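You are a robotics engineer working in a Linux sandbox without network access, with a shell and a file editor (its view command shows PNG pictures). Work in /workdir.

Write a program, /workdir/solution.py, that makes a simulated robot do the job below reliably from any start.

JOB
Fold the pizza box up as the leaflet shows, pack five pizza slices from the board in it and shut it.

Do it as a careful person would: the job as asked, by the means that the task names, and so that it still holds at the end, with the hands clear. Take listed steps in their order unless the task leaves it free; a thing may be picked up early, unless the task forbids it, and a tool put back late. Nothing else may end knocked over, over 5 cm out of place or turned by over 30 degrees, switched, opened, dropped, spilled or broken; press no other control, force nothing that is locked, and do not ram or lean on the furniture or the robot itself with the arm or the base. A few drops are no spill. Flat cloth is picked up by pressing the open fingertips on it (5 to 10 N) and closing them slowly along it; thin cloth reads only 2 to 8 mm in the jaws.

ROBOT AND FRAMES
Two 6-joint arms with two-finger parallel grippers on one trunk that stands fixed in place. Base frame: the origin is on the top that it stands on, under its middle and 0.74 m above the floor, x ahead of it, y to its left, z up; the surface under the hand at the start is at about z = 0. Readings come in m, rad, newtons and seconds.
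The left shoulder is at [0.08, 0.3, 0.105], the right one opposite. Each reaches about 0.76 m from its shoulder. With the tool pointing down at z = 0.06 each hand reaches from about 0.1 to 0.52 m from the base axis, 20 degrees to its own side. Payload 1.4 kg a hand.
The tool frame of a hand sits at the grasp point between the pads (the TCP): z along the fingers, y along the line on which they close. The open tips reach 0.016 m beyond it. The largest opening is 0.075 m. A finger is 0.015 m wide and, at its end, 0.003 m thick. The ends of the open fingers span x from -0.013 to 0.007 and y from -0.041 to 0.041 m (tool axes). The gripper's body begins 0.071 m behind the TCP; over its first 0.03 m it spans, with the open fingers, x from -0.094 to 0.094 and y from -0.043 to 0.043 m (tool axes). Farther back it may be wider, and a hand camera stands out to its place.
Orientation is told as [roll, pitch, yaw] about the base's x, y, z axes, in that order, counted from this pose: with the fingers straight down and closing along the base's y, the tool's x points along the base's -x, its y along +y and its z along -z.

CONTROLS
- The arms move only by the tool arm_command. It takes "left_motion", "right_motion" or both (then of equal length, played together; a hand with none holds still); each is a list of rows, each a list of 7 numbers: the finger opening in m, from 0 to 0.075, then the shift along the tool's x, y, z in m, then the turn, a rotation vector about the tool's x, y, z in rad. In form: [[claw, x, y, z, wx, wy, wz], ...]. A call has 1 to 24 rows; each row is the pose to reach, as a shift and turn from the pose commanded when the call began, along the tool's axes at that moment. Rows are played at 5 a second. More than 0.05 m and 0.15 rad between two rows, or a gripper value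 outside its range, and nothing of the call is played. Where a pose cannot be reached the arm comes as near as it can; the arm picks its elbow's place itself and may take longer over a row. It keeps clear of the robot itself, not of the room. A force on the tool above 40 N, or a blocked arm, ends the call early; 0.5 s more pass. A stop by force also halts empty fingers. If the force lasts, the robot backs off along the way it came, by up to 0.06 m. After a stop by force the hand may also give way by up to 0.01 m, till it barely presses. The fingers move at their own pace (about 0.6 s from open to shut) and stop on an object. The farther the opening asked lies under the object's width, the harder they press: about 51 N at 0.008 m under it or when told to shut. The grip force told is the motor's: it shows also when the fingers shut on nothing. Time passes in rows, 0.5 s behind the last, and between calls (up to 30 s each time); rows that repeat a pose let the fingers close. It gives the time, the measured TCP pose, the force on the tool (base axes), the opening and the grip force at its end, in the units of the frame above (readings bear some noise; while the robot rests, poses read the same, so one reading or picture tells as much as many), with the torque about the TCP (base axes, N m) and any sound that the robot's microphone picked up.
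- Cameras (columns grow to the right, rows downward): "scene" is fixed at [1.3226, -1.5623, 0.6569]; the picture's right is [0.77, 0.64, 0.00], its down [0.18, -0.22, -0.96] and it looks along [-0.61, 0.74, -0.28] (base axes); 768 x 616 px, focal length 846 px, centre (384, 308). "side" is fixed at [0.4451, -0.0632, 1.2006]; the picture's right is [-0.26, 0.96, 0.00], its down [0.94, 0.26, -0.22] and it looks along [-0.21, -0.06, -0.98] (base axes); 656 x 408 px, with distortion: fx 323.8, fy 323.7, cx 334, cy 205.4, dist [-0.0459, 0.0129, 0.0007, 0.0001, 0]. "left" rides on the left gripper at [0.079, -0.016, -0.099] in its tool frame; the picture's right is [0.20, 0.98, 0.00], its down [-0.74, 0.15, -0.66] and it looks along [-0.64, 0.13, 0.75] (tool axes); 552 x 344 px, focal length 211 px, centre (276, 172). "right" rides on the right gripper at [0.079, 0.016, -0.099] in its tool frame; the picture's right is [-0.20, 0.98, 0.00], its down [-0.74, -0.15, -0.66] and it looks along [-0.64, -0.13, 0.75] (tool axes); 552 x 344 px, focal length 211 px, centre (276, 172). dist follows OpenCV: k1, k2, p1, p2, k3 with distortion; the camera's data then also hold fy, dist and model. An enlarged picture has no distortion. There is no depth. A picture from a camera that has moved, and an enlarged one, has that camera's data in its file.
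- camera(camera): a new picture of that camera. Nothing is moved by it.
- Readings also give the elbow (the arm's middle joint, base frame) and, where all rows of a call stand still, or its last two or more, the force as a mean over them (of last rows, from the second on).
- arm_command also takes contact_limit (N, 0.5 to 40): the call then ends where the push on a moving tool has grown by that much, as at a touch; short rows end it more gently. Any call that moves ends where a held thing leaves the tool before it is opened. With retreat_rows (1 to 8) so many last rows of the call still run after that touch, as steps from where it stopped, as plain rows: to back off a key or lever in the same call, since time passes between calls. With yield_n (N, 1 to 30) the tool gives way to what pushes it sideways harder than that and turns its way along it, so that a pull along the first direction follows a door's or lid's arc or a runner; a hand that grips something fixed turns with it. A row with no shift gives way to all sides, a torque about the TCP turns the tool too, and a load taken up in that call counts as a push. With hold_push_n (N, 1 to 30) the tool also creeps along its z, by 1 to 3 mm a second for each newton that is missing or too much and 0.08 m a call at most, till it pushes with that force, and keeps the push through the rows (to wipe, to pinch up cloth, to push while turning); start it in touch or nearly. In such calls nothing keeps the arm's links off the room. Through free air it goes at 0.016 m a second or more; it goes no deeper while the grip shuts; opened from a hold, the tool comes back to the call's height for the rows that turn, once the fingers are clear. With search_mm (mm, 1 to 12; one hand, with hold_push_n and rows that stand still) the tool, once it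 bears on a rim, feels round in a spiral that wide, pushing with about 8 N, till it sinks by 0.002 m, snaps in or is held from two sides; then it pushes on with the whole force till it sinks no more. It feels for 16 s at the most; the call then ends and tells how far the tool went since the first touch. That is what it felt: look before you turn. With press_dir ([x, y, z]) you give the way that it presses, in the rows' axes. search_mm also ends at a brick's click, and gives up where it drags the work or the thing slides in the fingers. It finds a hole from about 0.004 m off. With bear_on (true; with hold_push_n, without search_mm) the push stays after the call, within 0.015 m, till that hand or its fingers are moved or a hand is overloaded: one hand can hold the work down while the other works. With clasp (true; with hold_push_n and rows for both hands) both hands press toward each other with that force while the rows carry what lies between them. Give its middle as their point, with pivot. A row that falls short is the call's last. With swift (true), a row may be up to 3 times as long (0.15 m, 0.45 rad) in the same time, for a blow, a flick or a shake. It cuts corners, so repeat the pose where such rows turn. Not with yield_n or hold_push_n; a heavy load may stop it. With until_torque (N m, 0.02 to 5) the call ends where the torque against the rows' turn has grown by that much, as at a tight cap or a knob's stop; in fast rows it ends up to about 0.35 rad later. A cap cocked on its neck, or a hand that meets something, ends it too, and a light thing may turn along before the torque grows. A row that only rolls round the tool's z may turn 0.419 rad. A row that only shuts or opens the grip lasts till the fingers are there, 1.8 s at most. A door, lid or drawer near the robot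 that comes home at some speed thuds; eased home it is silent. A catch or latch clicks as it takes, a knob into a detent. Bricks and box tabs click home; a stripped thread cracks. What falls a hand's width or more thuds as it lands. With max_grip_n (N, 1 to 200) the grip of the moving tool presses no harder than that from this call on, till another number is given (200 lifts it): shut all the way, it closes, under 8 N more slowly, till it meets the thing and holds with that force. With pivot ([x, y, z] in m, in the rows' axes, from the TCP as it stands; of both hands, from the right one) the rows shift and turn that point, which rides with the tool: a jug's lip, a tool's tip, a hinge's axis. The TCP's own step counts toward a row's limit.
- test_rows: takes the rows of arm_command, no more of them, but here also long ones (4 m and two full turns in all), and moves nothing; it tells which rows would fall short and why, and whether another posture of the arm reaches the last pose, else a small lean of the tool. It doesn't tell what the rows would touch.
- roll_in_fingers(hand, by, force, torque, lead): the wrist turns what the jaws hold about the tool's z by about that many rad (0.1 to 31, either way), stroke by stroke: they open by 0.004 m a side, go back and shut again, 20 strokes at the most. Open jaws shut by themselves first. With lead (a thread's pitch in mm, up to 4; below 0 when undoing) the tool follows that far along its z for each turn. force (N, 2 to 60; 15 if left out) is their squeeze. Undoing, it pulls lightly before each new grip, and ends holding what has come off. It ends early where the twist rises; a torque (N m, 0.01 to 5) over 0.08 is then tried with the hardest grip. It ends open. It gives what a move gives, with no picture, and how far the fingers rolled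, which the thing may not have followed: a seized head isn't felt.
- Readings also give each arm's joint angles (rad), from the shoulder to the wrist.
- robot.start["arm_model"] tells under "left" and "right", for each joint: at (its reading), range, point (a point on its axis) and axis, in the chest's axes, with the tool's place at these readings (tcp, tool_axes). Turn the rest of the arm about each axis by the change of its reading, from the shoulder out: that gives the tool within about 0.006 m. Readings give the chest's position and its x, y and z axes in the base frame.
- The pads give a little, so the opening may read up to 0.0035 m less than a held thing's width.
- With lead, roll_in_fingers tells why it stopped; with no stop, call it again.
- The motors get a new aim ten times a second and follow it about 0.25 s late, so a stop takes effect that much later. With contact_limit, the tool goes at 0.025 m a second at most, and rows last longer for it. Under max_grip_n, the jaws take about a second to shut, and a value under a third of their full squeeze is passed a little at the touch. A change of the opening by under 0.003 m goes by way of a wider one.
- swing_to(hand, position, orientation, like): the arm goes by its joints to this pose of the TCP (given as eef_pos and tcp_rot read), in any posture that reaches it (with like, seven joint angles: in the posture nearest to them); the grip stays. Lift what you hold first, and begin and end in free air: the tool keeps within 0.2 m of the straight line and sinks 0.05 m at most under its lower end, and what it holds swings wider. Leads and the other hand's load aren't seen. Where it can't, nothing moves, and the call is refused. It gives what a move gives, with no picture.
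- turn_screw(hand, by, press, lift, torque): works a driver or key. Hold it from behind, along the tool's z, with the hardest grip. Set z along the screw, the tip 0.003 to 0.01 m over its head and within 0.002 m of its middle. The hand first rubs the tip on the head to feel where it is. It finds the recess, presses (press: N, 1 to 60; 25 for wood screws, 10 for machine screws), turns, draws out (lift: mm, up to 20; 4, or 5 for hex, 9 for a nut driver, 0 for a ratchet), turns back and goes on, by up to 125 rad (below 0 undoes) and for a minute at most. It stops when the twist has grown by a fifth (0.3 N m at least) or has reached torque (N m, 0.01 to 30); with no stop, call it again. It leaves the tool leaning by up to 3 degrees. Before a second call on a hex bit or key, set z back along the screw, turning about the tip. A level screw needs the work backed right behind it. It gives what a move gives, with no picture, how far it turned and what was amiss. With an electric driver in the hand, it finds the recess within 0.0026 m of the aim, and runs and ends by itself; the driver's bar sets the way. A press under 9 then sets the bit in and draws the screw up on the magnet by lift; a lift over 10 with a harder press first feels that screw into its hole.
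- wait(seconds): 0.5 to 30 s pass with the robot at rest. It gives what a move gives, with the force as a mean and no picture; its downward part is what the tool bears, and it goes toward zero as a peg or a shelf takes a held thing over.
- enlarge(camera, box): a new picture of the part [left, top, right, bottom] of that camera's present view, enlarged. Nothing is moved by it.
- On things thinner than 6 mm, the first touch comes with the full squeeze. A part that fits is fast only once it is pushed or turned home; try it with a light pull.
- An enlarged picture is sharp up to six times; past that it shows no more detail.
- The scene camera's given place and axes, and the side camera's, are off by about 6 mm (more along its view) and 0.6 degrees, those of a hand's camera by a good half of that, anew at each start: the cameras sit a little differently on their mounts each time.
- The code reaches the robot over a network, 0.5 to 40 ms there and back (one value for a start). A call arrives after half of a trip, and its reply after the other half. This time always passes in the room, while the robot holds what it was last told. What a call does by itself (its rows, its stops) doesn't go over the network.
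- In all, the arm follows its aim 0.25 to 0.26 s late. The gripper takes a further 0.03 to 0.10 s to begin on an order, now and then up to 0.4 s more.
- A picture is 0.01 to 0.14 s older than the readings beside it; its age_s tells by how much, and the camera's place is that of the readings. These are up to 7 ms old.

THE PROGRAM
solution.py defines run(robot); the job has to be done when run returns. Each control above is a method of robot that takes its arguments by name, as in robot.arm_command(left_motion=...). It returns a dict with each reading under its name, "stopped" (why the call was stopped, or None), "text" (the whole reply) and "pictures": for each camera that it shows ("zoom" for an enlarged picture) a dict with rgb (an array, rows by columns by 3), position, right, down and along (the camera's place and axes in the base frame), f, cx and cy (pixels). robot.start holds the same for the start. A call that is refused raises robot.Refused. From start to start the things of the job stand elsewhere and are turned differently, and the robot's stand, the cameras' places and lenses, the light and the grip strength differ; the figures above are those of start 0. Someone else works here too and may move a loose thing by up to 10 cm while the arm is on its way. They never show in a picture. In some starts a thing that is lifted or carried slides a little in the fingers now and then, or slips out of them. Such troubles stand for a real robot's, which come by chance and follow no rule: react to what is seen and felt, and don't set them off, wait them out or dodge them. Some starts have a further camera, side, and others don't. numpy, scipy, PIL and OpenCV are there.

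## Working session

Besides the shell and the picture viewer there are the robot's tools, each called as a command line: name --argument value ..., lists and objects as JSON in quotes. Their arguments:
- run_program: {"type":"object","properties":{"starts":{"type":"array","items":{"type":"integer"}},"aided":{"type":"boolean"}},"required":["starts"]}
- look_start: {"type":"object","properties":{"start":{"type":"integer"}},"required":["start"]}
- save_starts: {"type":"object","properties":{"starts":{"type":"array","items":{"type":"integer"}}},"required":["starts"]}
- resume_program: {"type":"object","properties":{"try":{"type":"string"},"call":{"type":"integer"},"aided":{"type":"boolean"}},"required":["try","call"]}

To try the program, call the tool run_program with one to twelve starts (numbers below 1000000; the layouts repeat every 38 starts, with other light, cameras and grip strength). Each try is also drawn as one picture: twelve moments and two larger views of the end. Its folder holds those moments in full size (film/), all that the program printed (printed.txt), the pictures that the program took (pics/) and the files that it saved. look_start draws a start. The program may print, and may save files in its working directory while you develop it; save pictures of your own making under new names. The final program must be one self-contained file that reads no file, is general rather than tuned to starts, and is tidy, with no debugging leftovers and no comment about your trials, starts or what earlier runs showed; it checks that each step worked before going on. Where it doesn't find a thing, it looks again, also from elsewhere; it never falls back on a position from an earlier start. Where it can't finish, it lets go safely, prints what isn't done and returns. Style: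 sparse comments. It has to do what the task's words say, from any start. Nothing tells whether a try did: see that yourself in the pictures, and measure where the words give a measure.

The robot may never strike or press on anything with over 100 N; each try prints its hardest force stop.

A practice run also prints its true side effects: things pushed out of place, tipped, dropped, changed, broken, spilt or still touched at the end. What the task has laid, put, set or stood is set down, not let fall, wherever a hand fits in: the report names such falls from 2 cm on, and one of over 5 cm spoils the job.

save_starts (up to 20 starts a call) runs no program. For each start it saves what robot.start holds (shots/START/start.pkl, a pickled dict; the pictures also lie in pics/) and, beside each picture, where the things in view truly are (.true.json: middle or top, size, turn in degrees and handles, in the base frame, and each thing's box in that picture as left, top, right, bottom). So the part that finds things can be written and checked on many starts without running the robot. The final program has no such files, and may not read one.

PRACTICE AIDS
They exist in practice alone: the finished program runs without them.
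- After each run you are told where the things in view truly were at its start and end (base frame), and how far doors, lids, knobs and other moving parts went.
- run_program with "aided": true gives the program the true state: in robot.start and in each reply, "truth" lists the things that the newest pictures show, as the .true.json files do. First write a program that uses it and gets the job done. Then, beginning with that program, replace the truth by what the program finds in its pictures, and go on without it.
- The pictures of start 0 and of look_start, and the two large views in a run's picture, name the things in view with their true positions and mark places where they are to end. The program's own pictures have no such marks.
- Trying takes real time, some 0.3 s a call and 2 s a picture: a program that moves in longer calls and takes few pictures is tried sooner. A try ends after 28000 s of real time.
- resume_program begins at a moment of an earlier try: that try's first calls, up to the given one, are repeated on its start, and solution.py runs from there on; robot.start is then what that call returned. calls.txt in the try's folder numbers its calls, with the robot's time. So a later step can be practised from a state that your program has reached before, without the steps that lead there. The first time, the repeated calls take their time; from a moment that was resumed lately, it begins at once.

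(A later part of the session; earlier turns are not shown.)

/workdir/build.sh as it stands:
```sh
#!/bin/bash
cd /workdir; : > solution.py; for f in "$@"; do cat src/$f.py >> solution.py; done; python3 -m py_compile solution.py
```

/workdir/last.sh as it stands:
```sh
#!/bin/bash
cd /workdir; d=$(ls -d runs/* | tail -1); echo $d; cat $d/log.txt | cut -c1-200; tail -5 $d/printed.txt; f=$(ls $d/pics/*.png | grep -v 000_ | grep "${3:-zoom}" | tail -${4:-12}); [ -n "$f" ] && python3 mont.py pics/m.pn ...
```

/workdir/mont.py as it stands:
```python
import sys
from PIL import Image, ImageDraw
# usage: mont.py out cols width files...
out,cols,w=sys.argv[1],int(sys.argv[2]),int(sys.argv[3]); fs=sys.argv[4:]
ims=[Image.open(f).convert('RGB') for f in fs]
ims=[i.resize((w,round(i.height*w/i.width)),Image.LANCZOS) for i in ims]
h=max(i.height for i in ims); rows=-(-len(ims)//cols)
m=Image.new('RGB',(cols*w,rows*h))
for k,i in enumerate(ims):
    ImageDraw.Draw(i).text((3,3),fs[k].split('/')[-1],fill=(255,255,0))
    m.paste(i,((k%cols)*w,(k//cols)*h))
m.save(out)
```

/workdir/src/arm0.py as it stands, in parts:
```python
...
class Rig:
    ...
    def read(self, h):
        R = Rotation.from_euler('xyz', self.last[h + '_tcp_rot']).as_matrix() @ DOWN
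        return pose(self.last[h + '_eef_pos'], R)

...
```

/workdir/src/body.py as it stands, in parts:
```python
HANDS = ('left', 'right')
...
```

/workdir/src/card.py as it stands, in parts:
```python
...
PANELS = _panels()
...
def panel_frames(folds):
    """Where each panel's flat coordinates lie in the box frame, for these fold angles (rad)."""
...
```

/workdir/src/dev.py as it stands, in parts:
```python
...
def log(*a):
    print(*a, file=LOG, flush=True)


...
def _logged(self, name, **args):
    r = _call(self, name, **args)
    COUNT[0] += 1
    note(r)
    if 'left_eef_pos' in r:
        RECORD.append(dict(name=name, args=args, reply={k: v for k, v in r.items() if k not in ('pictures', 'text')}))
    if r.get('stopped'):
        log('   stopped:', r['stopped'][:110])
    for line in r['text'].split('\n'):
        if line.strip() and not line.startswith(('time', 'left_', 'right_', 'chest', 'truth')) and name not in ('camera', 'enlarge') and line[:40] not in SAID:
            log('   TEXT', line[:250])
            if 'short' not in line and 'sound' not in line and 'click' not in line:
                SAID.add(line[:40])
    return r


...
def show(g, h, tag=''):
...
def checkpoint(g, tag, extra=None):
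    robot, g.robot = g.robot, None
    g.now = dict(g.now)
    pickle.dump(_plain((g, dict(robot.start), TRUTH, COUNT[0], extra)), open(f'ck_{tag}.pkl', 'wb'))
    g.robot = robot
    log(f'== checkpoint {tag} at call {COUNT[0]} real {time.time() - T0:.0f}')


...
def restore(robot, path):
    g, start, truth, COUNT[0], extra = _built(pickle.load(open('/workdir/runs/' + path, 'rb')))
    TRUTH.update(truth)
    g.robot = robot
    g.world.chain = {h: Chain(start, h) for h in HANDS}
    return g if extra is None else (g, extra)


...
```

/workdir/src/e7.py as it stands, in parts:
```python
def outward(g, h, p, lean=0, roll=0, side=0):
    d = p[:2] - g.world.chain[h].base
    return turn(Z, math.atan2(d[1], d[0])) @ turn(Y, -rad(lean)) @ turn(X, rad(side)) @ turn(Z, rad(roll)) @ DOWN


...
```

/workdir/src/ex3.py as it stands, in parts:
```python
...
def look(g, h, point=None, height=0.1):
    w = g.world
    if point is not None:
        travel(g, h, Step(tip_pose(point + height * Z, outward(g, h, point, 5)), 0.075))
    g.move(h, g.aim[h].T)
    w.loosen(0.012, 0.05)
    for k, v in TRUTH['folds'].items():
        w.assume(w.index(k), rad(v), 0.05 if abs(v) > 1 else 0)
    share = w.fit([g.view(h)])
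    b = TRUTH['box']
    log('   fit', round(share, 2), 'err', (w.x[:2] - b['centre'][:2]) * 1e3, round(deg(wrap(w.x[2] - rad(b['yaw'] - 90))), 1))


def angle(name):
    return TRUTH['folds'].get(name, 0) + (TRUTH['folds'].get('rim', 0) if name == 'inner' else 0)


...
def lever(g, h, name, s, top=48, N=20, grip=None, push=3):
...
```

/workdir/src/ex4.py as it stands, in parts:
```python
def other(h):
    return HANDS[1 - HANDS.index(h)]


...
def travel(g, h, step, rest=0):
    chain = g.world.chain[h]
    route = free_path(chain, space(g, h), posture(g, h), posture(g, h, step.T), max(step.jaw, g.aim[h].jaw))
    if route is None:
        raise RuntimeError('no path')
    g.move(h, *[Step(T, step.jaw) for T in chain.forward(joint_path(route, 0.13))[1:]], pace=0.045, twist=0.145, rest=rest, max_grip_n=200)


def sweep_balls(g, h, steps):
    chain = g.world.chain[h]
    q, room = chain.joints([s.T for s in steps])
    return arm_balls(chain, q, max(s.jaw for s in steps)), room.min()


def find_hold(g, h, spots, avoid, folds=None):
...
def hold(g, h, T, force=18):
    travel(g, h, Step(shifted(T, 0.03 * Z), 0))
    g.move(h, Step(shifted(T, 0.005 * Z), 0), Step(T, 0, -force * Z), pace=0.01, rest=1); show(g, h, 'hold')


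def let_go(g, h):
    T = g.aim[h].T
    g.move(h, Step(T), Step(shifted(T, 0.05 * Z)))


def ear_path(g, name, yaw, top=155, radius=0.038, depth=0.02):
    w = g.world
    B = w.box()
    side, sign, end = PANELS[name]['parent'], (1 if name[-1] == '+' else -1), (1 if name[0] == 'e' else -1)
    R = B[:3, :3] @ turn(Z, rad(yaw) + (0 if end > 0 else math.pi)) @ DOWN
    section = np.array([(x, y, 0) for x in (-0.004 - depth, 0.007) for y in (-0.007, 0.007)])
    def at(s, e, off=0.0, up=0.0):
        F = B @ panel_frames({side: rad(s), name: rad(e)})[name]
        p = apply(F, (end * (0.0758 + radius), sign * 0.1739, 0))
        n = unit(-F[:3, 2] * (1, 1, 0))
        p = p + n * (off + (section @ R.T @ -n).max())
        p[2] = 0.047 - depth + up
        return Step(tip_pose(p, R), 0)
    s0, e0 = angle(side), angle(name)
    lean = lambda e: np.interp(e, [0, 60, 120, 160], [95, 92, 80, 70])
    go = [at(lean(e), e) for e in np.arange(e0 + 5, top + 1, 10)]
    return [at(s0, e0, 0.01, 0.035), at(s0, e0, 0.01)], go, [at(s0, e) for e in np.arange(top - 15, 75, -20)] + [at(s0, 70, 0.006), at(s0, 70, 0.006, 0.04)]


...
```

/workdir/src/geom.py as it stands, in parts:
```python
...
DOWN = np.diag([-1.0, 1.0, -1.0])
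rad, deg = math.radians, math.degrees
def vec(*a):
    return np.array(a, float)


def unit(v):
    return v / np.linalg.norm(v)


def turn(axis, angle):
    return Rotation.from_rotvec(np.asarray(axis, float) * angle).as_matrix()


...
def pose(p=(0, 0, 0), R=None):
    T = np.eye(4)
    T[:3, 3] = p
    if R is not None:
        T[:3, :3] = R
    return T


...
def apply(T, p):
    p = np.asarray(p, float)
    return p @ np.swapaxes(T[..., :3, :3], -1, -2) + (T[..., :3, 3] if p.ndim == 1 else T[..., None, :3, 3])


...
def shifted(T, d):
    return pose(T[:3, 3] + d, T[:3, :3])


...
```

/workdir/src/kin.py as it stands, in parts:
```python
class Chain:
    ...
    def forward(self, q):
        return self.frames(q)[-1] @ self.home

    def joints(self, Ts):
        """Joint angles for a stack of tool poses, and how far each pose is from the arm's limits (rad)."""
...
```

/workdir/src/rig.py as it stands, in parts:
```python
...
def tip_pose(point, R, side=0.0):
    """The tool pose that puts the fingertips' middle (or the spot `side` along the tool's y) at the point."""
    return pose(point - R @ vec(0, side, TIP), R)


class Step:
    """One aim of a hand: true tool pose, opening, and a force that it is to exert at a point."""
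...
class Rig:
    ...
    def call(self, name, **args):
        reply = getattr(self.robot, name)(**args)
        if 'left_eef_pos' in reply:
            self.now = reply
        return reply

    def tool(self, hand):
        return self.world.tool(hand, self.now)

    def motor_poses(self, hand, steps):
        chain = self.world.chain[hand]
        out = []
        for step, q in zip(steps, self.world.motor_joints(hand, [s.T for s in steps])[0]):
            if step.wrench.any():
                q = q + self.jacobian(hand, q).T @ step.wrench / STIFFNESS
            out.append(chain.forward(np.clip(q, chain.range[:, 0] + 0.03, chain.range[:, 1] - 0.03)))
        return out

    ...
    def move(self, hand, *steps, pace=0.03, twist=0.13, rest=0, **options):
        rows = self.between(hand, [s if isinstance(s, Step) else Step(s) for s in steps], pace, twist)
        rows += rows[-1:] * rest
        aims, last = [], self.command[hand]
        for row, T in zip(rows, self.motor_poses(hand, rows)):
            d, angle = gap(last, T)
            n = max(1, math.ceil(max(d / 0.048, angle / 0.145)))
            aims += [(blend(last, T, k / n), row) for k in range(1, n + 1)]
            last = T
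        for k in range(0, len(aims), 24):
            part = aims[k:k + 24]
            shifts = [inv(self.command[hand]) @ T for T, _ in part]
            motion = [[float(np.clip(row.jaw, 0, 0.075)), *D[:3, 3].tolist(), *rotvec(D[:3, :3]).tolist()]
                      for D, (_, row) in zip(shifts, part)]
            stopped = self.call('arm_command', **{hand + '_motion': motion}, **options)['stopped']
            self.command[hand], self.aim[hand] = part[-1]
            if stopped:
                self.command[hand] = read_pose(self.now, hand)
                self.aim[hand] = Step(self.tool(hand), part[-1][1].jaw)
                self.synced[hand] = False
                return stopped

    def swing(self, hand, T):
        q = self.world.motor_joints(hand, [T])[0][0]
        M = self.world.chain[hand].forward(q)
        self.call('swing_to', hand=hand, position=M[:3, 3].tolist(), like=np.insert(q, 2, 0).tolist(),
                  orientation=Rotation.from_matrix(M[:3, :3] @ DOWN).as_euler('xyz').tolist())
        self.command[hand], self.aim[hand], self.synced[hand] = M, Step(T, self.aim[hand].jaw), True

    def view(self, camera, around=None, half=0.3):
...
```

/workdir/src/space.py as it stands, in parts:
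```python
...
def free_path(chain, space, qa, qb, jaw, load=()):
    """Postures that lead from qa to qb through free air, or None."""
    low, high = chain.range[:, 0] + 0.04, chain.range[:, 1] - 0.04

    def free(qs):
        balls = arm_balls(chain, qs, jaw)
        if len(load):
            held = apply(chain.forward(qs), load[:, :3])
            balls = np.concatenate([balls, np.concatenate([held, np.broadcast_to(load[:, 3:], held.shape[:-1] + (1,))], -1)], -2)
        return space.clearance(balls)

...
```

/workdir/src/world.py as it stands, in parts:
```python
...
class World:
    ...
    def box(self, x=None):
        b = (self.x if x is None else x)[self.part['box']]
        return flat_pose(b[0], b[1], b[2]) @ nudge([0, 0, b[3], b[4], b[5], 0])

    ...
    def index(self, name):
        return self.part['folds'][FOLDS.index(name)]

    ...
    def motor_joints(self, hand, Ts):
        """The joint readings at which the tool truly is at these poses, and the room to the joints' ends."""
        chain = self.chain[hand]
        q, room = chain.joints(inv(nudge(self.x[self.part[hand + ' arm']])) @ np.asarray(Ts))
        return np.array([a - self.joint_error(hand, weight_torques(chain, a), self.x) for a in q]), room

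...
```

run_program --starts '[0,1,2,3]'

```text
start 0: the program ran to its end; ended at 16 s after 8 calls; force stops 0; side effects: none; picture: runs/023_start0/film.png
truly, at the start (base frame, m): pizza box middle [0.256, -0.2, 0.002], turned 87.0 degrees; pizza slice middle [0.381, 0.085, 0.022], turned -90.0 degrees; pizza box inside top [0.254, -0.2, 0.003], turned 87.0 degrees; pizza slice middle [0.243, 0.202, 0.022], turned -91.0 degrees; pizza slice middle [0.387, 0.168, 0.022], turned -97.0 degrees; pizza slice middle [0.237, 0.125, 0.022], turned -95.0 degrees; pizza slice middle [0.237, 0.048, 0.022], turned -92.0 degrees; pizza box left front ear middle [0.354, -0.355, 0.002], turned to -0.0 degrees (shut 90.0, open 0.0); pizza box inner wall middle [0.415, -0.207, 0.002], turned to -0.0 degrees (shut 90.0, open 0.0); pizza box wall top middle [0.387, -0.206, 0.002], turned to -0.0 degrees (shut 90.0, open 0.0); pizza box front wall middle [0.359, -0.205, 0.002], turned to -0.0 degrees (shut 90.0, open 0.0); pizza box left side middle [0.249, -0.351, 0.002], turned to 0.0 degrees (shut 90.0, open 0.0); board middle [0.312, 0.122, 0.006], turned -93.0 degrees; pizza box right front ear middle [0.367, -0.054, 0.002], turned to -0.0 degrees (shut 90.0, open 0.0); pizza box left back ear middle [0.146, -0.346, 0.002], turned to 0.0 degrees (shut 90.0, open 0.0); pizza box back wall middle [0.152, -0.195, 0.002], turned to -0.0 degrees (shut 90.0, open 0.0)
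truly, at the end (base frame, m): pizza box middle [0.256, -0.2, 0.002], turned 87.0 degrees; pizza slice middle [0.381, 0.085, 0.022], turned -90.0 degrees; pizza box inside top [0.254, -0.2, 0.003], turned 87.0 degrees; pizza slice middle [0.243, 0.202, 0.022], turned -91.0 degrees; pizza slice middle [0.387, 0.168, 0.022], turned -97.0 degrees; pizza slice middle [0.237, 0.125, 0.022], turned -95.0 degrees; pizza slice middle [0.237, 0.048, 0.022], turned -92.0 degrees; pizza box left side middle [0.249, -0.351, 0.002], turned to 0.0 degrees (shut 90.0, open 0.0); pizza box left front ear middle [0.354, -0.355, 0.002], turned to -0.0 degrees (shut 90.0, open 0.0); pizza box front wall middle [0.359, -0.205, 0.002], turned to -0.0 degrees (shut 90.0, open 0.0); pizza box wall top middle [0.387, -0.206, 0.002], turned to -0.0 degrees (shut 90.0, open 0.0); pizza box inner wall middle [0.415, -0.207, 0.002], turned to -0.0 degrees (shut 90.0, open 0.0); board middle [0.312, 0.122, 0.006], turned -93.0 degrees; pizza box left back ear middle [0.146, -0.346, 0.002], turned to 0.0 degrees (shut 90.0, open 0.0); pizza box back wall middle [0.152, -0.195, 0.002], turned to -0.0 degrees (shut 90.0, open 0.0); pizza box right side middle [0.263, -0.049, 0.002], turned to 0.0 degrees (shut 90.0, open 0.0)
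truly, parts that move: pizza box left front ear turns from 90 (shut) to 0 (open) degrees: -0 at the start, -0 to -0 on the way, -0 at the end; pizza box inner wall turns from 90 (shut) to 0 (open) degrees: -0 at the start, -0 to -0 on the way, -0 at the end; pizza box wall top turns from 90 (shut) to 0 (open) degrees: -0 at the start, -0 to -0 on the way, -0 at the end; pizza box front wall turns from 90 (shut) to 0 (open) degrees: -0 at the start, -0 to -0 on the way, -0 at the end; pizza box left side turns from 90 (shut) to 0 (open) degrees: 0 at the start, 0 to 0 on the way, 0 at the end; pizza box right front ear turns from 90 (shut) to 0 (open) degrees: -0 at the start, -0 to -0 on the way, -0 at the end; pizza box left back ear turns from 90 (shut) to 0 (open) degrees: 0 at the start, 0 to 0 on the way, 0 at the end; pizza box back wall turns from 90 (shut) to 0 (open) degrees: -0 at the start, -0 to -0 on the way, -0 at the end

start 1: the program ran to its end; ended at 16 s after 8 calls; force stops 0; side effects: none; picture: runs/023_start1/film.png
truly, at the start (base frame, m): pizza box middle [0.298, -0.133, 0.002], turned 91.0 degrees; pizza slice middle [0.358, 0.288, 0.022], turned 102.0 degrees; pizza box inside top [0.297, -0.133, 0.003], turned 91.0 degrees; pizza slice middle [0.39, 0.138, 0.022], turned 103.0 degrees; pizza slice middle [0.227, 0.217, 0.022], turned 104.0 degrees; pizza slice middle [0.241, 0.136, 0.022], turned 97.0 degrees; pizza slice middle [0.377, 0.214, 0.022], turned 99.0 degrees; pizza box left front ear middle [0.405, -0.283, 0.002], turned to -0.0 degrees (shut 90.0, open 0.0); pizza box left side middle [0.3, -0.284, 0.002], turned to 0.0 degrees (shut 90.0, open 0.0); board middle [0.303, 0.199, 0.006],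 turned 101.0 degrees; pizza box front wall middle [0.402, -0.132, 0.002], turned to -0.0 degrees (shut 90.0, open 0.0); pizza box wall top middle [0.43, -0.132, 0.002], turned to -0.0 degrees (shut 90.0, open 0.0); pizza box inner wall middle [0.457, -0.132, 0.002], turned to -0.0 degrees (shut 90.0, open 0.0); pizza box left back ear middle [0.197, -0.285, 0.002], turned to 0.0 degrees (shut 90.0, open 0.0); pizza box back wall middle [0.195, -0.134, 0.002], turned to -0.0 degrees (shut 90.0, open 0.0); pizza box right front ear middle [0.402, 0.019, 0.002], turned to -0.0 degrees (shut 90.0, open 0.0)
truly, at the end (base frame, m): pizza box middle [0.298, -0.133, 0.002], turned 91.0 degrees; pizza slice middle [0.358, 0.288, 0.022], turned 102.0 degrees; pizza box inside top [0.297, -0.133, 0.003], turned 91.0 degrees; pizza slice middle [0.39, 0.138, 0.022], turned 103.0 degrees; pizza slice middle [0.227, 0.217, 0.022], turned 104.0 degrees; pizza slice middle [0.241, 0.136, 0.022], turned 97.0 degrees; pizza slice middle [0.377, 0.214, 0.022], turned 99.0 degrees; pizza box left side middle [0.3, -0.284, 0.002], turned to 0.0 degrees (shut 90.0, open 0.0); board middle [0.303, 0.199, 0.006], turned 101.0 degrees; pizza box left back ear middle [0.197, -0.285, 0.002], turned to 0.0 degrees (shut 90.0, open 0.0); pizza box left front ear middle [0.405, -0.283, 0.002], turned to -0.0 degrees (shut 90.0, open 0.0); pizza box back wall middle [0.195, -0.134, 0.002], turned to -0.0 degrees (shut 90.0, open 0.0); pizza box front wall middle [0.402, -0.132, 0.002], turned to -0.0 degrees (shut 90.0, open 0.0); pizza box left lid wing middle [0.094, -0.276, 0.002], turned to 0.0 degrees (shut 90.0, open 0.0); pizza box wall top middle [0.43, -0.132, 0.002], turned to -0.0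 degrees (shut 90.0, open 0.0); pizza box inner wall middle [0.457, -0.132, 0.002], turned to -0.0 degrees (shut 90.0, open 0.0)
truly, parts that move: pizza box left front ear turns from 90 (shut) to 0 (open) degrees: -0 at the start, -0 to -0 on the way, -0 at the end; pizza box left side turns from 90 (shut) to 0 (open) degrees: 0 at the start, 0 to 0 on the way, 0 at the end; pizza box front wall turns from 90 (shut) to 0 (open) degrees: -0 at the start, -0 to -0 on the way, -0 at the end; pizza box wall top turns from 90 (shut) to 0 (open) degrees: -0 at the start, -0 to -0 on the way, -0 at the end; pizza box inner wall turns from 90 (shut) to 0 (open) degrees: -0 at the start, -0 to -0 on the way, -0 at the end; pizza box left back ear turns from 90 (shut) to 0 (open) degrees: 0 at the start, 0 to 0 on the way, 0 at the end; pizza box back wall turns from 90 (shut) to 0 (open) degrees: -0 at the start, -0 to -0 on the way, -0 at the end; pizza box right front ear turns from 90 (shut) to 0 (open) degrees: -0 at the start, -0 to -0 on the way, -0 at the end

start 2: the program ran to its end; ended at 16 s after 8 calls; force stops 0; side effects: none; picture: runs/023_start2/film.png
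truly, at the start (base frame, m): pizza box middle [0.431, -0.309, 0.002], turned 103.0 degrees; pizza slice middle [0.482, 0.127, 0.022], turned 144.0 degrees; pizza box inside top [0.43, -0.309, 0.003], turned 103.0 degrees; pizza slice middle [0.423, 0.175, 0.022], turned 140.0 degrees; pizza slice middle [0.372, 0.028, 0.022], turned 138.0 degrees; pizza slice middle [0.359, 0.219, 0.022], turned 143.0 degrees; pizza slice middle [0.307, 0.08, 0.022], turned 145.0 degrees; pizza box back wall middle [0.33, -0.331, 0.002], turned to -0.0 degrees (shut 90.0, open 0.0); pizza box right side middle [0.398, -0.161, 0.002], turned to 0.0 degrees (shut 90.0, open 0.0); pizza box front wall middle [0.533, -0.286, 0.002], turned to -0.0 degrees (shut 90.0, open 0.0); pizza box right back ear middle [0.298, -0.184, 0.002], turned to 0.0 degrees (shut 90.0, open 0.0); pizza box wall top middle [0.56, -0.28, 0.002], turned to -0.0 degrees (shut 90.0, open 0.0); board middle [0.377, 0.116, 0.006], turned 142.0 degrees; pizza box lid middle [0.234, -0.353, 0.002], turned to 0.0 degrees (shut 90.0, open 0.0); pizza box left side middle [0.464, -0.456, 0.002], turned to 0.0 degrees (shut 90.0, open 0.0); pizza box left back ear middle [0.364, -0.479, 0.002], turned to 0.0 degrees (shut 90.0, open 0.0)
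truly, at the end (base frame, m): pizza box middle [0.431, -0.309, 0.002], turned 103.0 degrees; pizza slice middle [0.482, 0.127, 0.022], turned 144.0 degrees; pizza box inside top [0.43, -0.309, 0.003], turned 103.0 degrees; pizza slice middle [0.423, 0.175, 0.022], turned 140.0 degrees; pizza slice middle [0.372, 0.028, 0.022], turned 138.0 degrees; pizza slice middle [0.359, 0.219, 0.022], turned 143.0 degrees; pizza slice middle [0.307, 0.08, 0.022], turned 145.0 degrees; pizza box back wall middle [0.33, -0.331, 0.002], turned to -0.0 degrees (shut 90.0, open 0.0); pizza box lid middle [0.234, -0.353, 0.002], turned to 0.0 degrees (shut 90.0, open 0.0); pizza box right back ear middle [0.298, -0.184, 0.002], turned to 0.0 degrees (shut 90.0, open 0.0); board middle [0.377, 0.116, 0.006], turned 142.0 degrees; pizza box right lid wing middle [0.2, -0.216, 0.002], turned to 0.0 degrees (shut 90.0, open 0.0); pizza box right side middle [0.398, -0.161, 0.002], turned to 0.0 degrees (shut 90.0, open 0.0); pizza box lid flap middle [0.142, -0.374, 0.002], turned to 0.0 degrees (shut 90.0, open 0.0); pizza box left back ear middle [0.364, -0.479, 0.002], turned to 0.0 degrees (shut 90.0, open 0.0); pizza box left lid wing middle [0.262, -0.491, 0.002], turned to 0.0 degrees (shut 90.0, open 0.0)
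truly, parts that move: pizza box back wall turns from 90 (shut) to 0 (open) degrees: -0 at the start, -0 to -0 on the way, -0 at the end; pizza box right side turns from 90 (shut) to 0 (open) degrees: 0 at the start, 0 to 0 on the way, 0 at the end; pizza box front wall turns from 90 (shut) to 0 (open) degrees: -0 at the start, -0 to -0 on the way, -0 at the end; pizza box right back ear turns from 90 (shut) to 0 (open) degrees: 0 at the start, 0 to 0 on the way, 0 at the end; pizza box wall top turns from 90 (shut) to 0 (open) degrees: -0 at the start, -0 to -0 on the way, -0 at the end; pizza box lid turns from 90 (shut) to 0 (open) degrees: 0 at the start, 0 to 0 on the way, 0 at the end; pizza box left side turns from 90 (shut) to 0 (open) degrees: 0 at the start, 0 to 0 on the way, 0 at the end; pizza box left back ear turns from 90 (shut) to 0 (open) degrees: 0 at the start, 0 to 0 on the way, 0 at the end

start 3: the program ran to its end; ended at 16 s after 8 calls; force stops 0; side effects: none; picture: runs/023_start3/film.png
truly, at the start (base frame, m): pizza box middle [0.221, 0.09, 0.002], turned 133.0 degrees; pizza slice middle [0.424, 0.3, 0.022], turned 54.0 degrees; pizza box inside top [0.22, 0.089, 0.003], turned 133.0 degrees; pizza slice middle [0.613, 0.331, 0.022], turned 59.0 degrees; pizza slice middle [0.576, 0.264, 0.022], turned 56.0 degrees; pizza slice middle [0.534, 0.199, 0.022], turned 60.0 degrees; pizza slice middle [0.47, 0.369, 0.022], turned 61.0 degrees; board middle [0.512, 0.303, 0.006], turned 58.0 degrees; pizza box inner wall middle [0.338, 0.198, 0.002], turned to -0.0 degrees (shut 90.0, open 0.0); pizza box wall top middle [0.318, 0.18, 0.002], turned to -0.0 degrees (shut 90.0, open 0.0); pizza box front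 wall middle [0.297, 0.161, 0.002], turned to -0.0 degrees (shut 90.0, open 0.0); pizza box right front ear middle [0.195, 0.273, 0.002], turned to -0.0 degrees (shut 90.0, open 0.0); pizza box left front ear middle [0.401, 0.051, 0.002], turned to -0.0 degrees (shut 90.0, open 0.0); pizza box left back ear middle [0.248, -0.09, 0.002], turned to 0.0 degrees (shut 90.0, open 0.0); pizza box left lid wing middle [0.166, -0.152, 0.002], turned to 0.0 degrees (shut 90.0, open 0.0); pizza box left side middle [0.324, -0.02, 0.002], turned to 0.0 degrees (shut 90.0, open 0.0)
truly, at the end (base frame, m): pizza box middle [0.221, 0.09, 0.002], turned 133.0 degrees; pizza slice middle [0.424, 0.3, 0.022], turned 54.0 degrees; pizza box inside top [0.22, 0.089, 0.003], turned 133.0 degrees; pizza slice middle [0.613, 0.331, 0.022], turned 59.0 degrees; pizza slice middle [0.576, 0.264, 0.022], turned 56.0 degrees; pizza slice middle [0.534, 0.199, 0.022], turned 60.0 degrees; pizza slice middle [0.47, 0.369, 0.022], turned 61.0 degrees; board middle [0.512, 0.303, 0.006], turned 58.0 degrees; pizza box inner wall middle [0.338, 0.198, 0.002], turned to -0.0 degrees (shut 90.0, open 0.0); pizza box wall top middle [0.318, 0.18, 0.002], turned to -0.0 degrees (shut 90.0, open 0.0); pizza box front wall middle [0.297, 0.161, 0.002], turned to -0.0 degrees (shut 90.0, open 0.0); pizza box right front ear middle [0.195, 0.273, 0.002], turned to -0.0 degrees (shut 90.0, open 0.0); pizza box left lid wing middle [0.166, -0.152, 0.002], turned to 0.0 degrees (shut 90.0, open 0.0); pizza box left front ear middle [0.401, 0.051, 0.002], turned to -0.0 degrees (shut 90.0, open 0.0); pizza box left back ear middle [0.248, -0.09, 0.002], turned to 0.0 degrees (shut 90.0, open 0.0); pizza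 box right side middle [0.118, 0.201, 0.002], turned to 0.0 degrees (shut 90.0, open 0.0)
truly, parts that move: pizza box inner wall turns from 90 (shut) to 0 (open) degrees: -0 at the start, -0 to -0 on the way, -0 at the end; pizza box wall top turns from 90 (shut) to 0 (open) degrees: -0 at the start, -0 to -0 on the way, -0 at the end; pizza box front wall turns from 90 (shut) to 0 (open) degrees: -0 at the start, -0 to -0 on the way, -0 at the end; pizza box right front ear turns from 90 (shut) to 0 (open) degrees: -0 at the start, -0 to -0 on the way, -0 at the end; pizza box left front ear turns from 90 (shut) to 0 (open) degrees: -0 at the start, -0 to -0 on the way, -0 at the end; pizza box left back ear turns from 90 (shut) to 0 (open) degrees: 0 at the start, 0 to 0 on the way, 0 at the end; pizza box left lid wing turns from 90 (shut) to 0 (open) degrees: 0 at the start, 0 to 0 on the way, 0 at the end; pizza box left side turns from 90 (shut) to 0 (open) degrees: 0 at the start, 0 to 0 on the way, 0 at the end
```

```bash
cd /workdir; cat runs/023*/log.txt | cut -c1-600; grep -h "begin\|end\|moves\|pics" runs/02[3-6]*/log.txt | cut -c1-100
```

```text
begin 4374.1064784526825
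   TEXT right joints allow a turn about the tool's z of: [2.094, -2.094]
moves 16.903565883636475 14.7
time: 15.6
left_eef_pos: [0.3995, 0.2963, 0.1304]
left_tcp_rot: [-0.009, -0.009, 0.007]
left_force: [0.2, 0.3, -0.4]
left_torque: [0.03, 0.01, 0.02]
left_width: 0.0751
left_gripper_force: 0.0
left_joint angles: [0.005, 0.431, 0.0, 1.276, 1.426, 1.562, 0.012]
left_elbow: [0.189, 0.2986, 0.345]
right_eef_pos: [0.3051, -0.2971, 0.1771]
right_tcp_rot: [0.003, -0.018, -0.002]
right_force: [-1.5, -0.1, -1.6]
right_torque: [0.04, -0.05, -0.01]
right_width: 0.0701
right_gripper_force: 0.0
right_joint angles: [0.009, 0.066, 0.0, 1.546, 1.511, 1.569, 0.01]
right_elbow: [0.0962, -0.2978, 0.3674]
right hand out of reach, approached as far as the arm can: row 2 (row 2: joint 4 at its end (1 is at the shoulder); short by 0.021 m and 0.0 rad)
right joints allow a turn about the tool's z of: [1.92, -1.92]
chest position: [-0.0001, -0.0, 0.1051]
chest axes: [[1.0, 0.0, 0.0], [0.0, 1.0, 0.0], [0.0, 0.0, 1.0]] {'stopped': None, 'time': 15.6, 'right_eef_pos': [0.3051, -0.2971, 0.1771], 'right_tcp_rot': [0.003, -0.018, -0.002], 'right_force': [-1.5, -0.1, -1.6], 'right_torque': [0.04, -0.05, -0.01], 'right_width': 0.0701, 'right_gripper_force': 0.0, 'right_joint angles': [0.009, 0.066, 0.0, 1.546, 1.511, 1.569, 0.01], 'right_elbow': [0.0962, -0.2978, 0.3674], 'right hand out of reach, approached as far as the arm can': 'row 2 (row 2: joint 4 at its end (1 is at the shoulder); short by 0.021 m and 0.0 rad)', "right joints allow a turn abou
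[0.3019, -0.2973, 0.1778] [0.003, -0.005, -0.004]
pics 2.4963736534118652
end 4396.180862188339
begin 4371.217184782028
   TEXT right joints allow a turn about the tool's z of: [2.094, -2.094]
moves 15.851643562316895 14.7
time: 15.7
left_eef_pos: [0.3996, 0.2961, 0.1198]
left_tcp_rot: [-0.009, -0.009, 0.005]
left_force: [0.5, 0.4, 0.2]
left_torque: [0.01, 0.0, -0.02]
left_width: 0.075
left_gripper_force: 0.0
left_joint angles: [0.005, 0.429, 0.0, 1.319, 1.382, 1.562, 0.01]
left_elbow: [0.1882, 0.2962, 0.3446]
right_eef_pos: [0.3042, -0.2969, 0.1777]
right_tcp_rot: [0.005, -0.021, -0.002]
right_force: [-3.0, -0.3, -2.0]
right_torque: [0.01, -0.05, 0.0]
right_width: 0.07
right_gripper_force: 0.0
right_joint angles: [0.007, 0.059, 0.0, 1.552, 1.51, 1.566, 0.009]
right_elbow: [0.0964, -0.3009, 0.3695]
right hand out of reach, approached as far as the arm can: row 2 (row 2: joint 4 at its end (1 is at the shoulder); short by 0.021 m and 0.0 rad)
right joints allow a turn about the tool's z of: [1.92, -1.92]
chest position: [-0.0001, 0.0001, 0.1049]
chest axes: [[1.0, 0.0, 0.0], [0.0, 1.0, 0.0], [0.0, 0.0, 1.0]] {'stopped': None, 'time': 15.7, 'right_eef_pos': [0.3042, -0.2969, 0.1777], 'right_tcp_rot': [0.005, -0.021, -0.002], 'right_force': [-3.0, -0.3, -2.0], 'right_torque': [0.01, -0.05, 0.0], 'right_width': 0.07, 'right_gripper_force': 0.0, 'right_joint angles': [0.007, 0.059, 0.0, 1.552, 1.51, 1.566, 0.009], 'right_elbow': [0.0964, -0.3009, 0.3695], 'right hand out of reach, approached as far as the arm can': 'row 2 (row 2: joint 4 at its end (1 is at the shoulder); short by 0.021 m and 0.0 rad)', "right joints allow a turn about th
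[0.3006, -0.297, 0.1783] [0.005, -0.007, -0.001]
pics 2.3073043823242188
end 4392.137801170349
begin 4374.711926937103
   TEXT right joints allow a turn about the tool's z of: [2.094, -2.094]
moves 15.997955799102783 14.6
time: 15.6
left_eef_pos: [0.3999, 0.2964, 0.1202]
left_tcp_rot: [-0.009, -0.009, 0.007]
left_force: [-0.9, -0.4, -0.4]
left_torque: [0.01, -0.01, -0.02]
left_width: 0.0751
left_gripper_force: 0.1
left_joint angles: [0.005, 0.429, 0.0, 1.318, 1.386, 1.562, 0.012]
left_elbow: [0.1905, 0.2988, 0.3444]
right_eef_pos: [0.303, -0.2993, 0.1783]
right_tcp_rot: [0.004, -0.021, -0.007]
right_force: [-2.7, 0.4, -1.6]
right_torque: [0.04, -0.03, -0.03]
right_width: 0.0701
right_gripper_force: 0.0
right_joint angles: [0.0, 0.056, 0.0, 1.552, 1.513, 1.569, 0.007]
right_elbow: [0.0929, -0.2997, 0.3691]
right hand out of reach, approached as far as the arm can: row 2 (row 2: joint 4 at its end (1 is at the shoulder); short by 0.022 m and 0.0 rad)
right joints allow a turn about the tool's z of: [1.745, -1.745]
chest position: [0.0, -0.0, 0.105]
chest axes: [[1.0, 0.0, 0.0], [0.0, 1.0, 0.0], [0.0, 0.0, 1.0]] {'stopped': None, 'time': 15.6, 'right_eef_pos': [0.303, -0.2993, 0.1783], 'right_tcp_rot': [0.004, -0.021, -0.007], 'right_force': [-2.7, 0.4, -1.6], 'right_torque': [0.04, -0.03, -0.03], 'right_width': 0.0701, 'right_gripper_force': 0.0, 'right_joint angles': [0.0, 0.056, 0.0, 1.552, 1.513, 1.569, 0.007], 'right_elbow': [0.0929, -0.2997, 0.3691], 'right hand out of reach, approached as far as the arm can': 'row 2 (row 2: joint 4 at its end (1 is at the shoulder); short by 0.022 m and 0.0 rad)', "right joints allow a turn about t
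[0.2996, -0.2993, 0.179] [0.004, -0.006, -0.007]
pics 2.7794156074523926
end 4396.072849988937
begin 4373.088720321655
   TEXT right joints allow a turn about the tool's z of: [2.094, -2.094]
moves 16.641470193862915 14.7
time: 15.6
left_eef_pos: [0.3992, 0.2968, 0.1234]
left_tcp_rot: [-0.008, -0.007, 0.01]
left_force: [0.1, 0.0, 0.5]
left_torque: [0.01, 0.01, -0.01]
left_width: 0.0748
left_gripper_force: 0.0
left_joint angles: [0.003, 0.429, 0.0, 1.306, 1.4, 1.562, 0.014]
left_elbow: [0.1923, 0.2994, 0.3449]
right_eef_pos: [0.3032, -0.299, 0.1781]
right_tcp_rot: [0.0, -0.021, -0.007]
right_force: [-2.0, -0.2, -1.1]
right_torque: [0.03, -0.03, -0.03]
right_width: 0.0703
right_gripper_force: 0.1
right_joint angles: [0.002, 0.056, 0.0, 1.553, 1.511, 1.571, 0.009]
right_elbow: [0.0965, -0.3031, 0.3687]
right hand out of reach, approached as far as the arm can: row 2 (row 2: joint 4 at its end (1 is at the shoulder); short by 0.021 m and 0.0 rad)
right joints allow a turn about the tool's z of: [1.745, -1.745]
chest position: [0.0001, 0.0001, 0.105]
chest axes: [[1.0, 0.0, 0.0], [0.0, 1.0, 0.0], [0.0, 0.0, 1.0]] {'stopped': None, 'time': 15.6, 'right_eef_pos': [0.3032, -0.299, 0.1781], 'right_tcp_rot': [0.0, -0.021, -0.007], 'right_force': [-2.0, -0.2, -1.1], 'right_torque': [0.03, -0.03, -0.03], 'right_width': 0.0703, 'right_gripper_force': 0.1, 'right_joint angles': [0.002, 0.056, 0.0, 1.553, 1.511, 1.571, 0.009], 'right_elbow': [0.0965, -0.3031, 0.3687], 'right hand out of reach, approached as far as the arm can': 'row 2 (row 2: joint 4 at its end (1 is at the shoulder); short by 0.021 m and 0.0 rad)', "right joints allow a turn about 
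[0.2996, -0.2991, 0.1788] [0.0, -0.007, -0.007]
pics 2.1646082401275635
end 4394.417453050613
begin 4374.1064784526825
moves 16.903565883636475 14.7
right hand out of reach, approached as far as the arm can: row 2 (row 2: joint 4 at its end (1 is at
chest axes: [[1.0, 0.0, 0.0], [0.0, 1.0, 0.0], [0.0, 0.0, 1.0]] {'stopped': None, 'time': 15.6, 'rig
pics 2.4963736534118652
end 4396.180862188339
begin 4371.217184782028
moves 15.851643562316895 14.7
right hand out of reach, approached as far as the arm can: row 2 (row 2: joint 4 at its end (1 is at
chest axes: [[1.0, 0.0, 0.0], [0.0, 1.0, 0.0], [0.0, 0.0, 1.0]] {'stopped': None, 'time': 15.7, 'rig
pics 2.3073043823242188
end 4392.137801170349
begin 4374.711926937103
moves 15.997955799102783 14.6
right hand out of reach, approached as far as the arm can: row 2 (row 2: joint 4 at its end (1 is at
chest axes: [[1.0, 0.0, 0.0], [0.0, 1.0, 0.0], [0.0, 0.0, 1.0]] {'stopped': None, 'time': 15.6, 'rig
pics 2.7794156074523926
end 4396.072849988937
begin 4373.088720321655
moves 16.641470193862915 14.7
right hand out of reach, approached as far as the arm can: row 2 (row 2: joint 4 at its end (1 is at
chest axes: [[1.0, 0.0, 0.0], [0.0, 1.0, 0.0], [0.0, 0.0, 1.0]] {'stopped': None, 'time': 15.6, 'rig
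pics 2.1646082401275635
end 4394.417453050613
```

```bash
cd /workdir; python3 - <<'E'
s=open('src/rig.py').read()
s=s.replace('''            stopped = self.call('arm_command', **{hand + '_motion': motion}, **options)['stopped']
''','''            reply = self.call('arm_command', **{hand + '_motion': motion}, **options)
            stopped = reply['stopped'] or next((key for key in reply if 'out of reach' in key), None)
''')
open('src/rig.py','w').write(s)
s=open('src/dev.py').read()
s=s.replace("'chest', 'truth'))","'chest', 'truth', 'left joints allow', 'right joints allow'))")
open('src/dev.py','w').write(s)
s=open('src/ex4.py').read()
s=s.replace('''    chain = g.world.chain[h]
    route =''','''    chain = g.world.chain[h]
    if not g.synced[h]:
        g.swing(h, g.aim[h].T)
    route =''')
old=s[s.index('def ear_path'):]
new='''def ear_path(g, h, name, yaw, tilt, top=150, radius=0.038, depth=0.02):
    w = g.world
    B = w.box()
    side, sign, end = PANELS[name]['parent'], (1 if name[-1] == '+' else -1), (1 if name[0] == 'e' else -1)
    ahead = unit(vec(*(apply(B, (end * 0.08, sign * 0.11, 0))[:2] - w.chain[h].base), 0))
    R = turn(np.cross(ahead, Z), rad(tilt)) @ B[:3, :3] @ turn(Z, rad(yaw) + (0 if end > 0 else math.pi)) @ DOWN
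    section = np.array([(x, y, 0) for x in (-0.004 - depth, 0.007) for y in (-0.007, 0.007)] + [(x, y, depth) for x in (-0.004, 0.006) for y in (-0.003, 0.003)])
    def at(s, e, off=0.0, up=0.0):
        F = B @ panel_frames({side: rad(s), name: rad(e)})[name]
        p = apply(F, (end * (0.0758 + radius), sign * 0.1739, 0))
        n = unit(-F[:3, 2] * (1, 1, 0))
        p = p + n * (off + (section @ R.T @ -n).max())
        p[2] = 0.047 + up
        return Step(tip_pose(p + depth * R[:, 2], R), 0)
    s0, e0 = angle(side), angle(name)
    lean = lambda e: np.interp(e, [0, 60, 120, 160], [95, 92, 80, 70])
    go = [at(lean(e), e) for e in np.arange(e0 + 10, top + 1, 10)]
    return [at(s0, e0, 0.01, 0.035), at(s0, e0, 0.01)], go, [at(s0, e) for e in np.arange(top - 15, 75, -20)] + [at(s0, 70, 0.006), at(s0, 70, 0.006, 0.035)]


def push_ear(g, name, spots):
    options = []
    for h in HANDS:
      for tilt in (0, 12, 24):
        for yaw in (0, 30, -30, 60, -60, 90, -90):
            parts = ear_path(g, h, name, yaw, tilt)
            balls, room = sweep_balls(g, h, sum(parts, []))
            options.append((min(room, 0.15) - abs(yaw) / 3000 - tilt / 500, h, yaw, tilt, parts, balls))
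    room, worker, yaw, tilt, (near, go, back), balls = max(options, key=lambda o: o[0])
    log(name, worker, 'yaw', yaw, 'tilt', tilt, 'room', round(room, 2))
    o = other(worker)
    T = find_hold(g, o, spots, balls)
    aside(g, o)
    travel(g, worker, near[0])
    hold(g, o, T)
    g.move(worker, near[1], *go, pace=0.012, rest=5); show(g, worker, f'push')
    g.move(worker, *back, pace=0.02); show(g, worker, 'off')
    let_go(g, o)
    return worker


def aside(g, h):
    s = 1 if h == 'left' else -1
    travel(g, h, Step(pose((0.27, 0.36 * s, 0.13), DOWN), 0))
'''
s=s.replace(old,new)
open('src/ex4.py','w').write(s)
E
cat > src/e13.py <<'E'


def run(robot):
    g = restore(robot, '021_start1/ck_sides.pkl')
    w = g.world
    g.synced['right'] = False
    g.aim['right'] = Step(shifted(g.tool('right'), 0.02 * Z), 0.03)
    spots = [((u, v), 0) for u in (-0.22, -0.18, -0.1, -0.04, 0, 0.04, 0.105, 0.155) for v in (-0.06, 0, 0.06)]
    for name in ('ear-', 'heel-', 'heel+', 'ear+'):
        h = push_ear(g, name, spots)
        look(g, h)
    aside(g, 'left')
    h = 'right'
    travel(g, h, Step(tip_pose(apply(w.box(), (0.12, -0.03, 0.1)), outward(g, h, apply(w.box(), (0.12, -0.03, 0)), 8)), 0.075))
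    look(g, h)
    checkpoint(g, 'ears')
    lever(g, h, 'inner', -0.02, N=22, grip=14)
    look(g, h)
    lever(g, h, 'inner', -0.02, N=22, grip=12)
    look(g, h)
    g.view('scene', w.box()[:3, 3], 0.25)
    checkpoint(g, 'inner')
E
./build.sh geom kin card body world space rig dbg dev ex ex3 ex4 e13
```

```text
(no output)
```

resume_program --try "021_start1" --call 84 --aided true

```text
start 1: the program crashed; ended at 122 s after 2 calls; force stops 0; side effects: none; picture: runs/024_start1/film.png
truly, at the start (base frame, m): pizza box middle [0.298, -0.133, 0.002], turned 91.0 degrees; pizza slice middle [0.358, 0.288, 0.022], turned 102.0 degrees; pizza box inside top [0.297, -0.133, 0.003], turned 91.0 degrees; pizza slice middle [0.39, 0.138, 0.022], turned 103.0 degrees; pizza slice middle [0.227, 0.217, 0.022], turned 104.0 degrees; pizza slice middle [0.241, 0.136, 0.022], turned 97.0 degrees; pizza slice middle [0.377, 0.214, 0.022], turned 99.0 degrees; pizza box left front ear middle [0.405, -0.283, 0.002], turned to -0.0 degrees (shut 90.0, open 0.0); pizza box left side middle [0.3, -0.284, 0.002], turned to 0.0 degrees (shut 90.0, open 0.0); board middle [0.303, 0.199, 0.006], turned 101.0 degrees; pizza box front wall middle [0.402, -0.132, 0.002], turned to -0.0 degrees (shut 90.0, open 0.0); pizza box wall top middle [0.43, -0.132, 0.002], turned to -0.0 degrees (shut 90.0, open 0.0); pizza box inner wall middle [0.457, -0.132, 0.002], turned to -0.0 degrees (shut 90.0, open 0.0); pizza box left back ear middle [0.197, -0.285, 0.002], turned to 0.0 degrees (shut 90.0, open 0.0); pizza box back wall middle [0.195, -0.134, 0.002], turned to -0.0 degrees (shut 90.0, open 0.0); pizza box right front ear middle [0.402, 0.019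, 0.002], turned to -0.0 degrees (shut 90.0, open 0.0)
truly, at the end (base frame, m): pizza box middle [0.296, -0.128, 0.002], turned 90.0 degrees; pizza slice middle [0.358, 0.288, 0.022], turned 102.0 degrees; pizza box inside top [0.295, -0.128, 0.003], turned 90.0 degrees; pizza slice middle [0.39, 0.138, 0.022], turned 103.0 degrees; pizza slice middle [0.227, 0.217, 0.022], turned 104.0 degrees; pizza slice middle [0.241, 0.136, 0.022], turned 97.0 degrees; pizza slice middle [0.377, 0.214, 0.022], turned 99.0 degrees; pizza box right side middle [0.295, 0.019, 0.015], turned to 33.8 degrees (shut 90.0, open 0.0); pizza box right back ear middle [0.192, 0.018, 0.015], turned to 0.1 degrees (shut 90.0, open 0.0); pizza box right front ear middle [0.4, 0.02, 0.015], turned to 0.2 degrees (shut 90.0, open 0.0); pizza box back wall middle [0.193, -0.129, 0.002], turned to 0.0 degrees (shut 90.0, open 0.0); pizza box front wall middle [0.4, -0.127, 0.002], turned to 0.2 degrees (shut 90.0, open 0.0); pizza box wall top middle [0.428, -0.127, 0.002], turned to -0.0 degrees (shut 90.0, open 0.0); board middle [0.303, 0.199, 0.006], turned 101.0 degrees; pizza box inner wall middle [0.455, -0.127, 0.002], turned to -0.0 degrees (shut 90.0, open 0.0); pizza box right lid wing middle [0.09, 0.012, 0.002], turned to 0.1 degrees (shut 90.0, open 0.0)
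truly, parts that move: pizza box left front ear turns from 90 (shut) to 0 (open) degrees: -0 at the start, -0 to -0 on the way, -0 at the end; pizza box left side turns from 90 (shut) to 0 (open) degrees: 0 at the start, 0 to 0 on the way, 0 at the end; pizza box front wall turns from 90 (shut) to 0 (open) degrees: -0 at the start, -0 to 0.2 on the way, 0.2 at the end; pizza box wall top turns from 90 (shut) to 0 (open) degrees: -0 at the start, -0 to -0 on the way, -0 at the end; pizza box inner wall turns from 90 (shut) to 0 (open) degrees: -0 at the start, -0 to -0 on the way, -0 at the end; pizza box left back ear turns from 90 (shut) to 0 (open) degrees: 0 at the start, 0 to 0 on the way, 0 at the end; pizza box back wall turns from 90 (shut) to 0 (open) degrees: -0 at the start, -0 to -0 on the way, 0 at the end; pizza box right front ear turns from 90 (shut) to 0 (open) degrees: -0 at the start, -0 to 0.2 on the way, 0.2 at the end
Traceback (most recent call last):
  File "solution.py", line 1231, in run
    h = push_ear(g, name, spots)
  File "solution.py", line 1211, in push_ear
    travel(g, worker, near[0])
    ~~~~~~^^^^^^^^^^^^^^^^^^^^
  File "solution.py", line 1127, in travel
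    g.swing(h, g.aim[h].T)
    ~~~~~~~^^^^^^^^^^^^^^^
  File "solution.py", line 772, in swing
    self.call('swing_to', hand=hand, position=M[:3, 3].tolist(), like=np.insert(q, 2, 0).tolist(),
    ~~~~~~~~~^^^^^^^^^^^^^^^^^^^^^^^^^^^^^^^^^^^^^^^^^^^^^^^^^^^^^^^^^^^^^^^^^^^^^^^^^^^^^^^^^^^^^
  File "solution.py", line 837, in _logged
    r = _call(self, name, **args)
  File "solution.py", line 707, in call
    reply = getattr(self.robot, name)(**args)
Refused: it found no way there; nothing moved
```

```bash
cd /workdir; ./last.sh 1 900
```

```text
runs/024_start1
ear- right yaw 0 tilt 0 room 0.15
hold left 339 cost 0.1 free 45 apart 36 [-180.   60.    3.]
           ~~~~~~~~~~~~^^
Refused: it found no way there; nothing moved
```

```bash
cd /workdir; python3 - <<'E'
s=open('src/rig.py').read()
s=s.replace('''        q = self.world.motor_joints(hand, [T])[0][0]
        M = self.world.chain[hand].forward(q)
''','''        M = self.motor_poses(hand, [Step(T)])[0]
        q = self.world.chain[hand].joints([M])[0][0]
''').replace("chain.range[:, 0] + 0.03, chain.range[:, 1] - 0.03","chain.range[:, 0] + 0.04, chain.range[:, 1] - 0.04")
open('src/rig.py','w').write(s)
s=open('src/ex3.py').read()
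s=s.replace('''        travel(g, h, Step(tip_pose(point + height * Z, outward(g, h, point, 5)), 0.075))''','''        r = np.linalg.norm(point[:2] - w.chain[h].base)
        travel(g, h, Step(tip_pose(point + height * Z, outward(g, h, point, np.interp(r, [0.3, 0.5], [0, 25]))), 0.075))''')
open('src/ex3.py','w').write(s)
s=open('src/e13.py').read()
s=s.replace('''    spots =''','''    h = 'right'
    for name in ('side+', 'side-'):
        for k in range(6):
            look(g, h, apply(w.box(), PANELS[name]['point']))
            if angle(name) > 65:
                break
            (lever if angle(name) < 40 else pinch_roll)(g, h, name, 0.0)
    spots =''')
open('src/e13.py','w').write(s)
E
./build.sh geom kin card body world space rig dbg dev ex ex3 ex4 e13
```

```text
(no output)
```

resume_program --try "021_start1" --call 84 --aided true

```text
start 1: the program ran to its end; ended at 286 s after 82 calls; force stops 0; side effects: none; picture: runs/025_start1/film.png
truly, at the start (base frame, m): pizza box middle [0.298, -0.133, 0.002], turned 91.0 degrees; pizza slice middle [0.358, 0.288, 0.022], turned 102.0 degrees; pizza box inside top [0.297, -0.133, 0.003], turned 91.0 degrees; pizza slice middle [0.39, 0.138, 0.022], turned 103.0 degrees; pizza slice middle [0.227, 0.217, 0.022], turned 104.0 degrees; pizza slice middle [0.241, 0.136, 0.022], turned 97.0 degrees; pizza slice middle [0.377, 0.214, 0.022], turned 99.0 degrees; pizza box left front ear middle [0.405, -0.283, 0.002], turned to -0.0 degrees (shut 90.0, open 0.0); pizza box left side middle [0.3, -0.284, 0.002], turned to 0.0 degrees (shut 90.0, open 0.0); board middle [0.303, 0.199, 0.006], turned 101.0 degrees; pizza box front wall middle [0.402, -0.132, 0.002], turned to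 -0.0 degrees (shut 90.0, open 0.0); pizza box wall top middle [0.43, -0.132, 0.002], turned to -0.0 degrees (shut 90.0, open 0.0); pizza box inner wall middle [0.457, -0.132, 0.002], turned to -0.0 degrees (shut 90.0, open 0.0); pizza box left back ear middle [0.197, -0.285, 0.002], turned to 0.0 degrees (shut 90.0, open 0.0); pizza box back wall middle [0.195, -0.134, 0.002], turned to -0.0 degrees (shut 90.0, open 0.0); pizza box right front ear middle [0.402, 0.019, 0.002], turned to -0.0 degrees (shut 90.0, open 0.0)
truly, at the end (base frame, m): pizza box middle [0.265, -0.169, 0.002], turned 85.0 degrees; pizza slice middle [0.358, 0.288, 0.022], turned 102.0 degrees; pizza box inside top [0.263, -0.169, 0.003], turned 85.0 degrees; pizza slice middle [0.39, 0.138, 0.022], turned 103.0 degrees; pizza slice middle [0.227, 0.217, 0.022], turned 104.0 degrees; pizza slice middle [0.241, 0.136, 0.022], turned 97.0 degrees; pizza slice middle [0.377, 0.214, 0.022], turned 99.0 degrees; pizza box inner wall middle [0.422, -0.184, 0.009], turned to 18.4 degrees (shut 90.0, open 0.0); pizza box wall top middle [0.396, -0.182, 0.002], turned to 0.7 degrees (shut 90.0, open 0.0); pizza box front wall middle [0.368, -0.179, 0.002], turned to -0.3 degrees (shut 90.0, open 0.0); pizza box left front ear middle [0.357, -0.314, 0.025], turned to 1.8 degrees (shut 90.0, open 0.0); pizza box right front ear middle [0.382, -0.044, 0.024], turned to 1.3 degrees (shut 90.0, open 0.0); board middle [0.303, 0.199, 0.006], turned 101.0 degrees; pizza box left side middle [0.252, -0.305, 0.024], turned to 66.5 degrees (shut 90.0, open 0.0); pizza box right side middle [0.277, -0.033, 0.024], turned to 65.9 degrees (shut 90.0, open 0.0); pizza box left back ear middle [0.174, -0.273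, 0.035], turned to 80.3 degrees (shut 90.0, open 0.0)
truly, parts that move: pizza box left front ear turns from 90 (shut) to 0 (open) degrees: -0 at the start, -0.4 to 2.8 on the way, 1.8 at the end; pizza box left side turns from 90 (shut) to 0 (open) degrees: 0 at the start, 0 to 107.4 on the way, 66.5 at the end; pizza box front wall turns from 90 (shut) to 0 (open) degrees: -0 at the start, -0.3 to 0.2 on the way, -0.3 at the end; pizza box wall top turns from 90 (shut) to 0 (open) degrees: -0 at the start, -0.7 to 10.5 on the way, 0.7 at the end; pizza box inner wall turns from 90 (shut) to 0 (open) degrees: -0 at the start, -0 to 45.2 on the way, 18.4 at the end; pizza box left back ear turns from 90 (shut) to 0 (open) degrees: 0 at the start, -0.4 to 150.6 on the way, 80.3 at the end; pizza box back wall turns from 90 (shut) to 0 (open) degrees: -0 at the start, -0.1 to 0.1 on the way, -0 at the end; pizza box right front ear turns from 90 (shut) to 0 (open) degrees: -0 at the start, -3.7 to 1.4 on the way, 1.3 at the end
```

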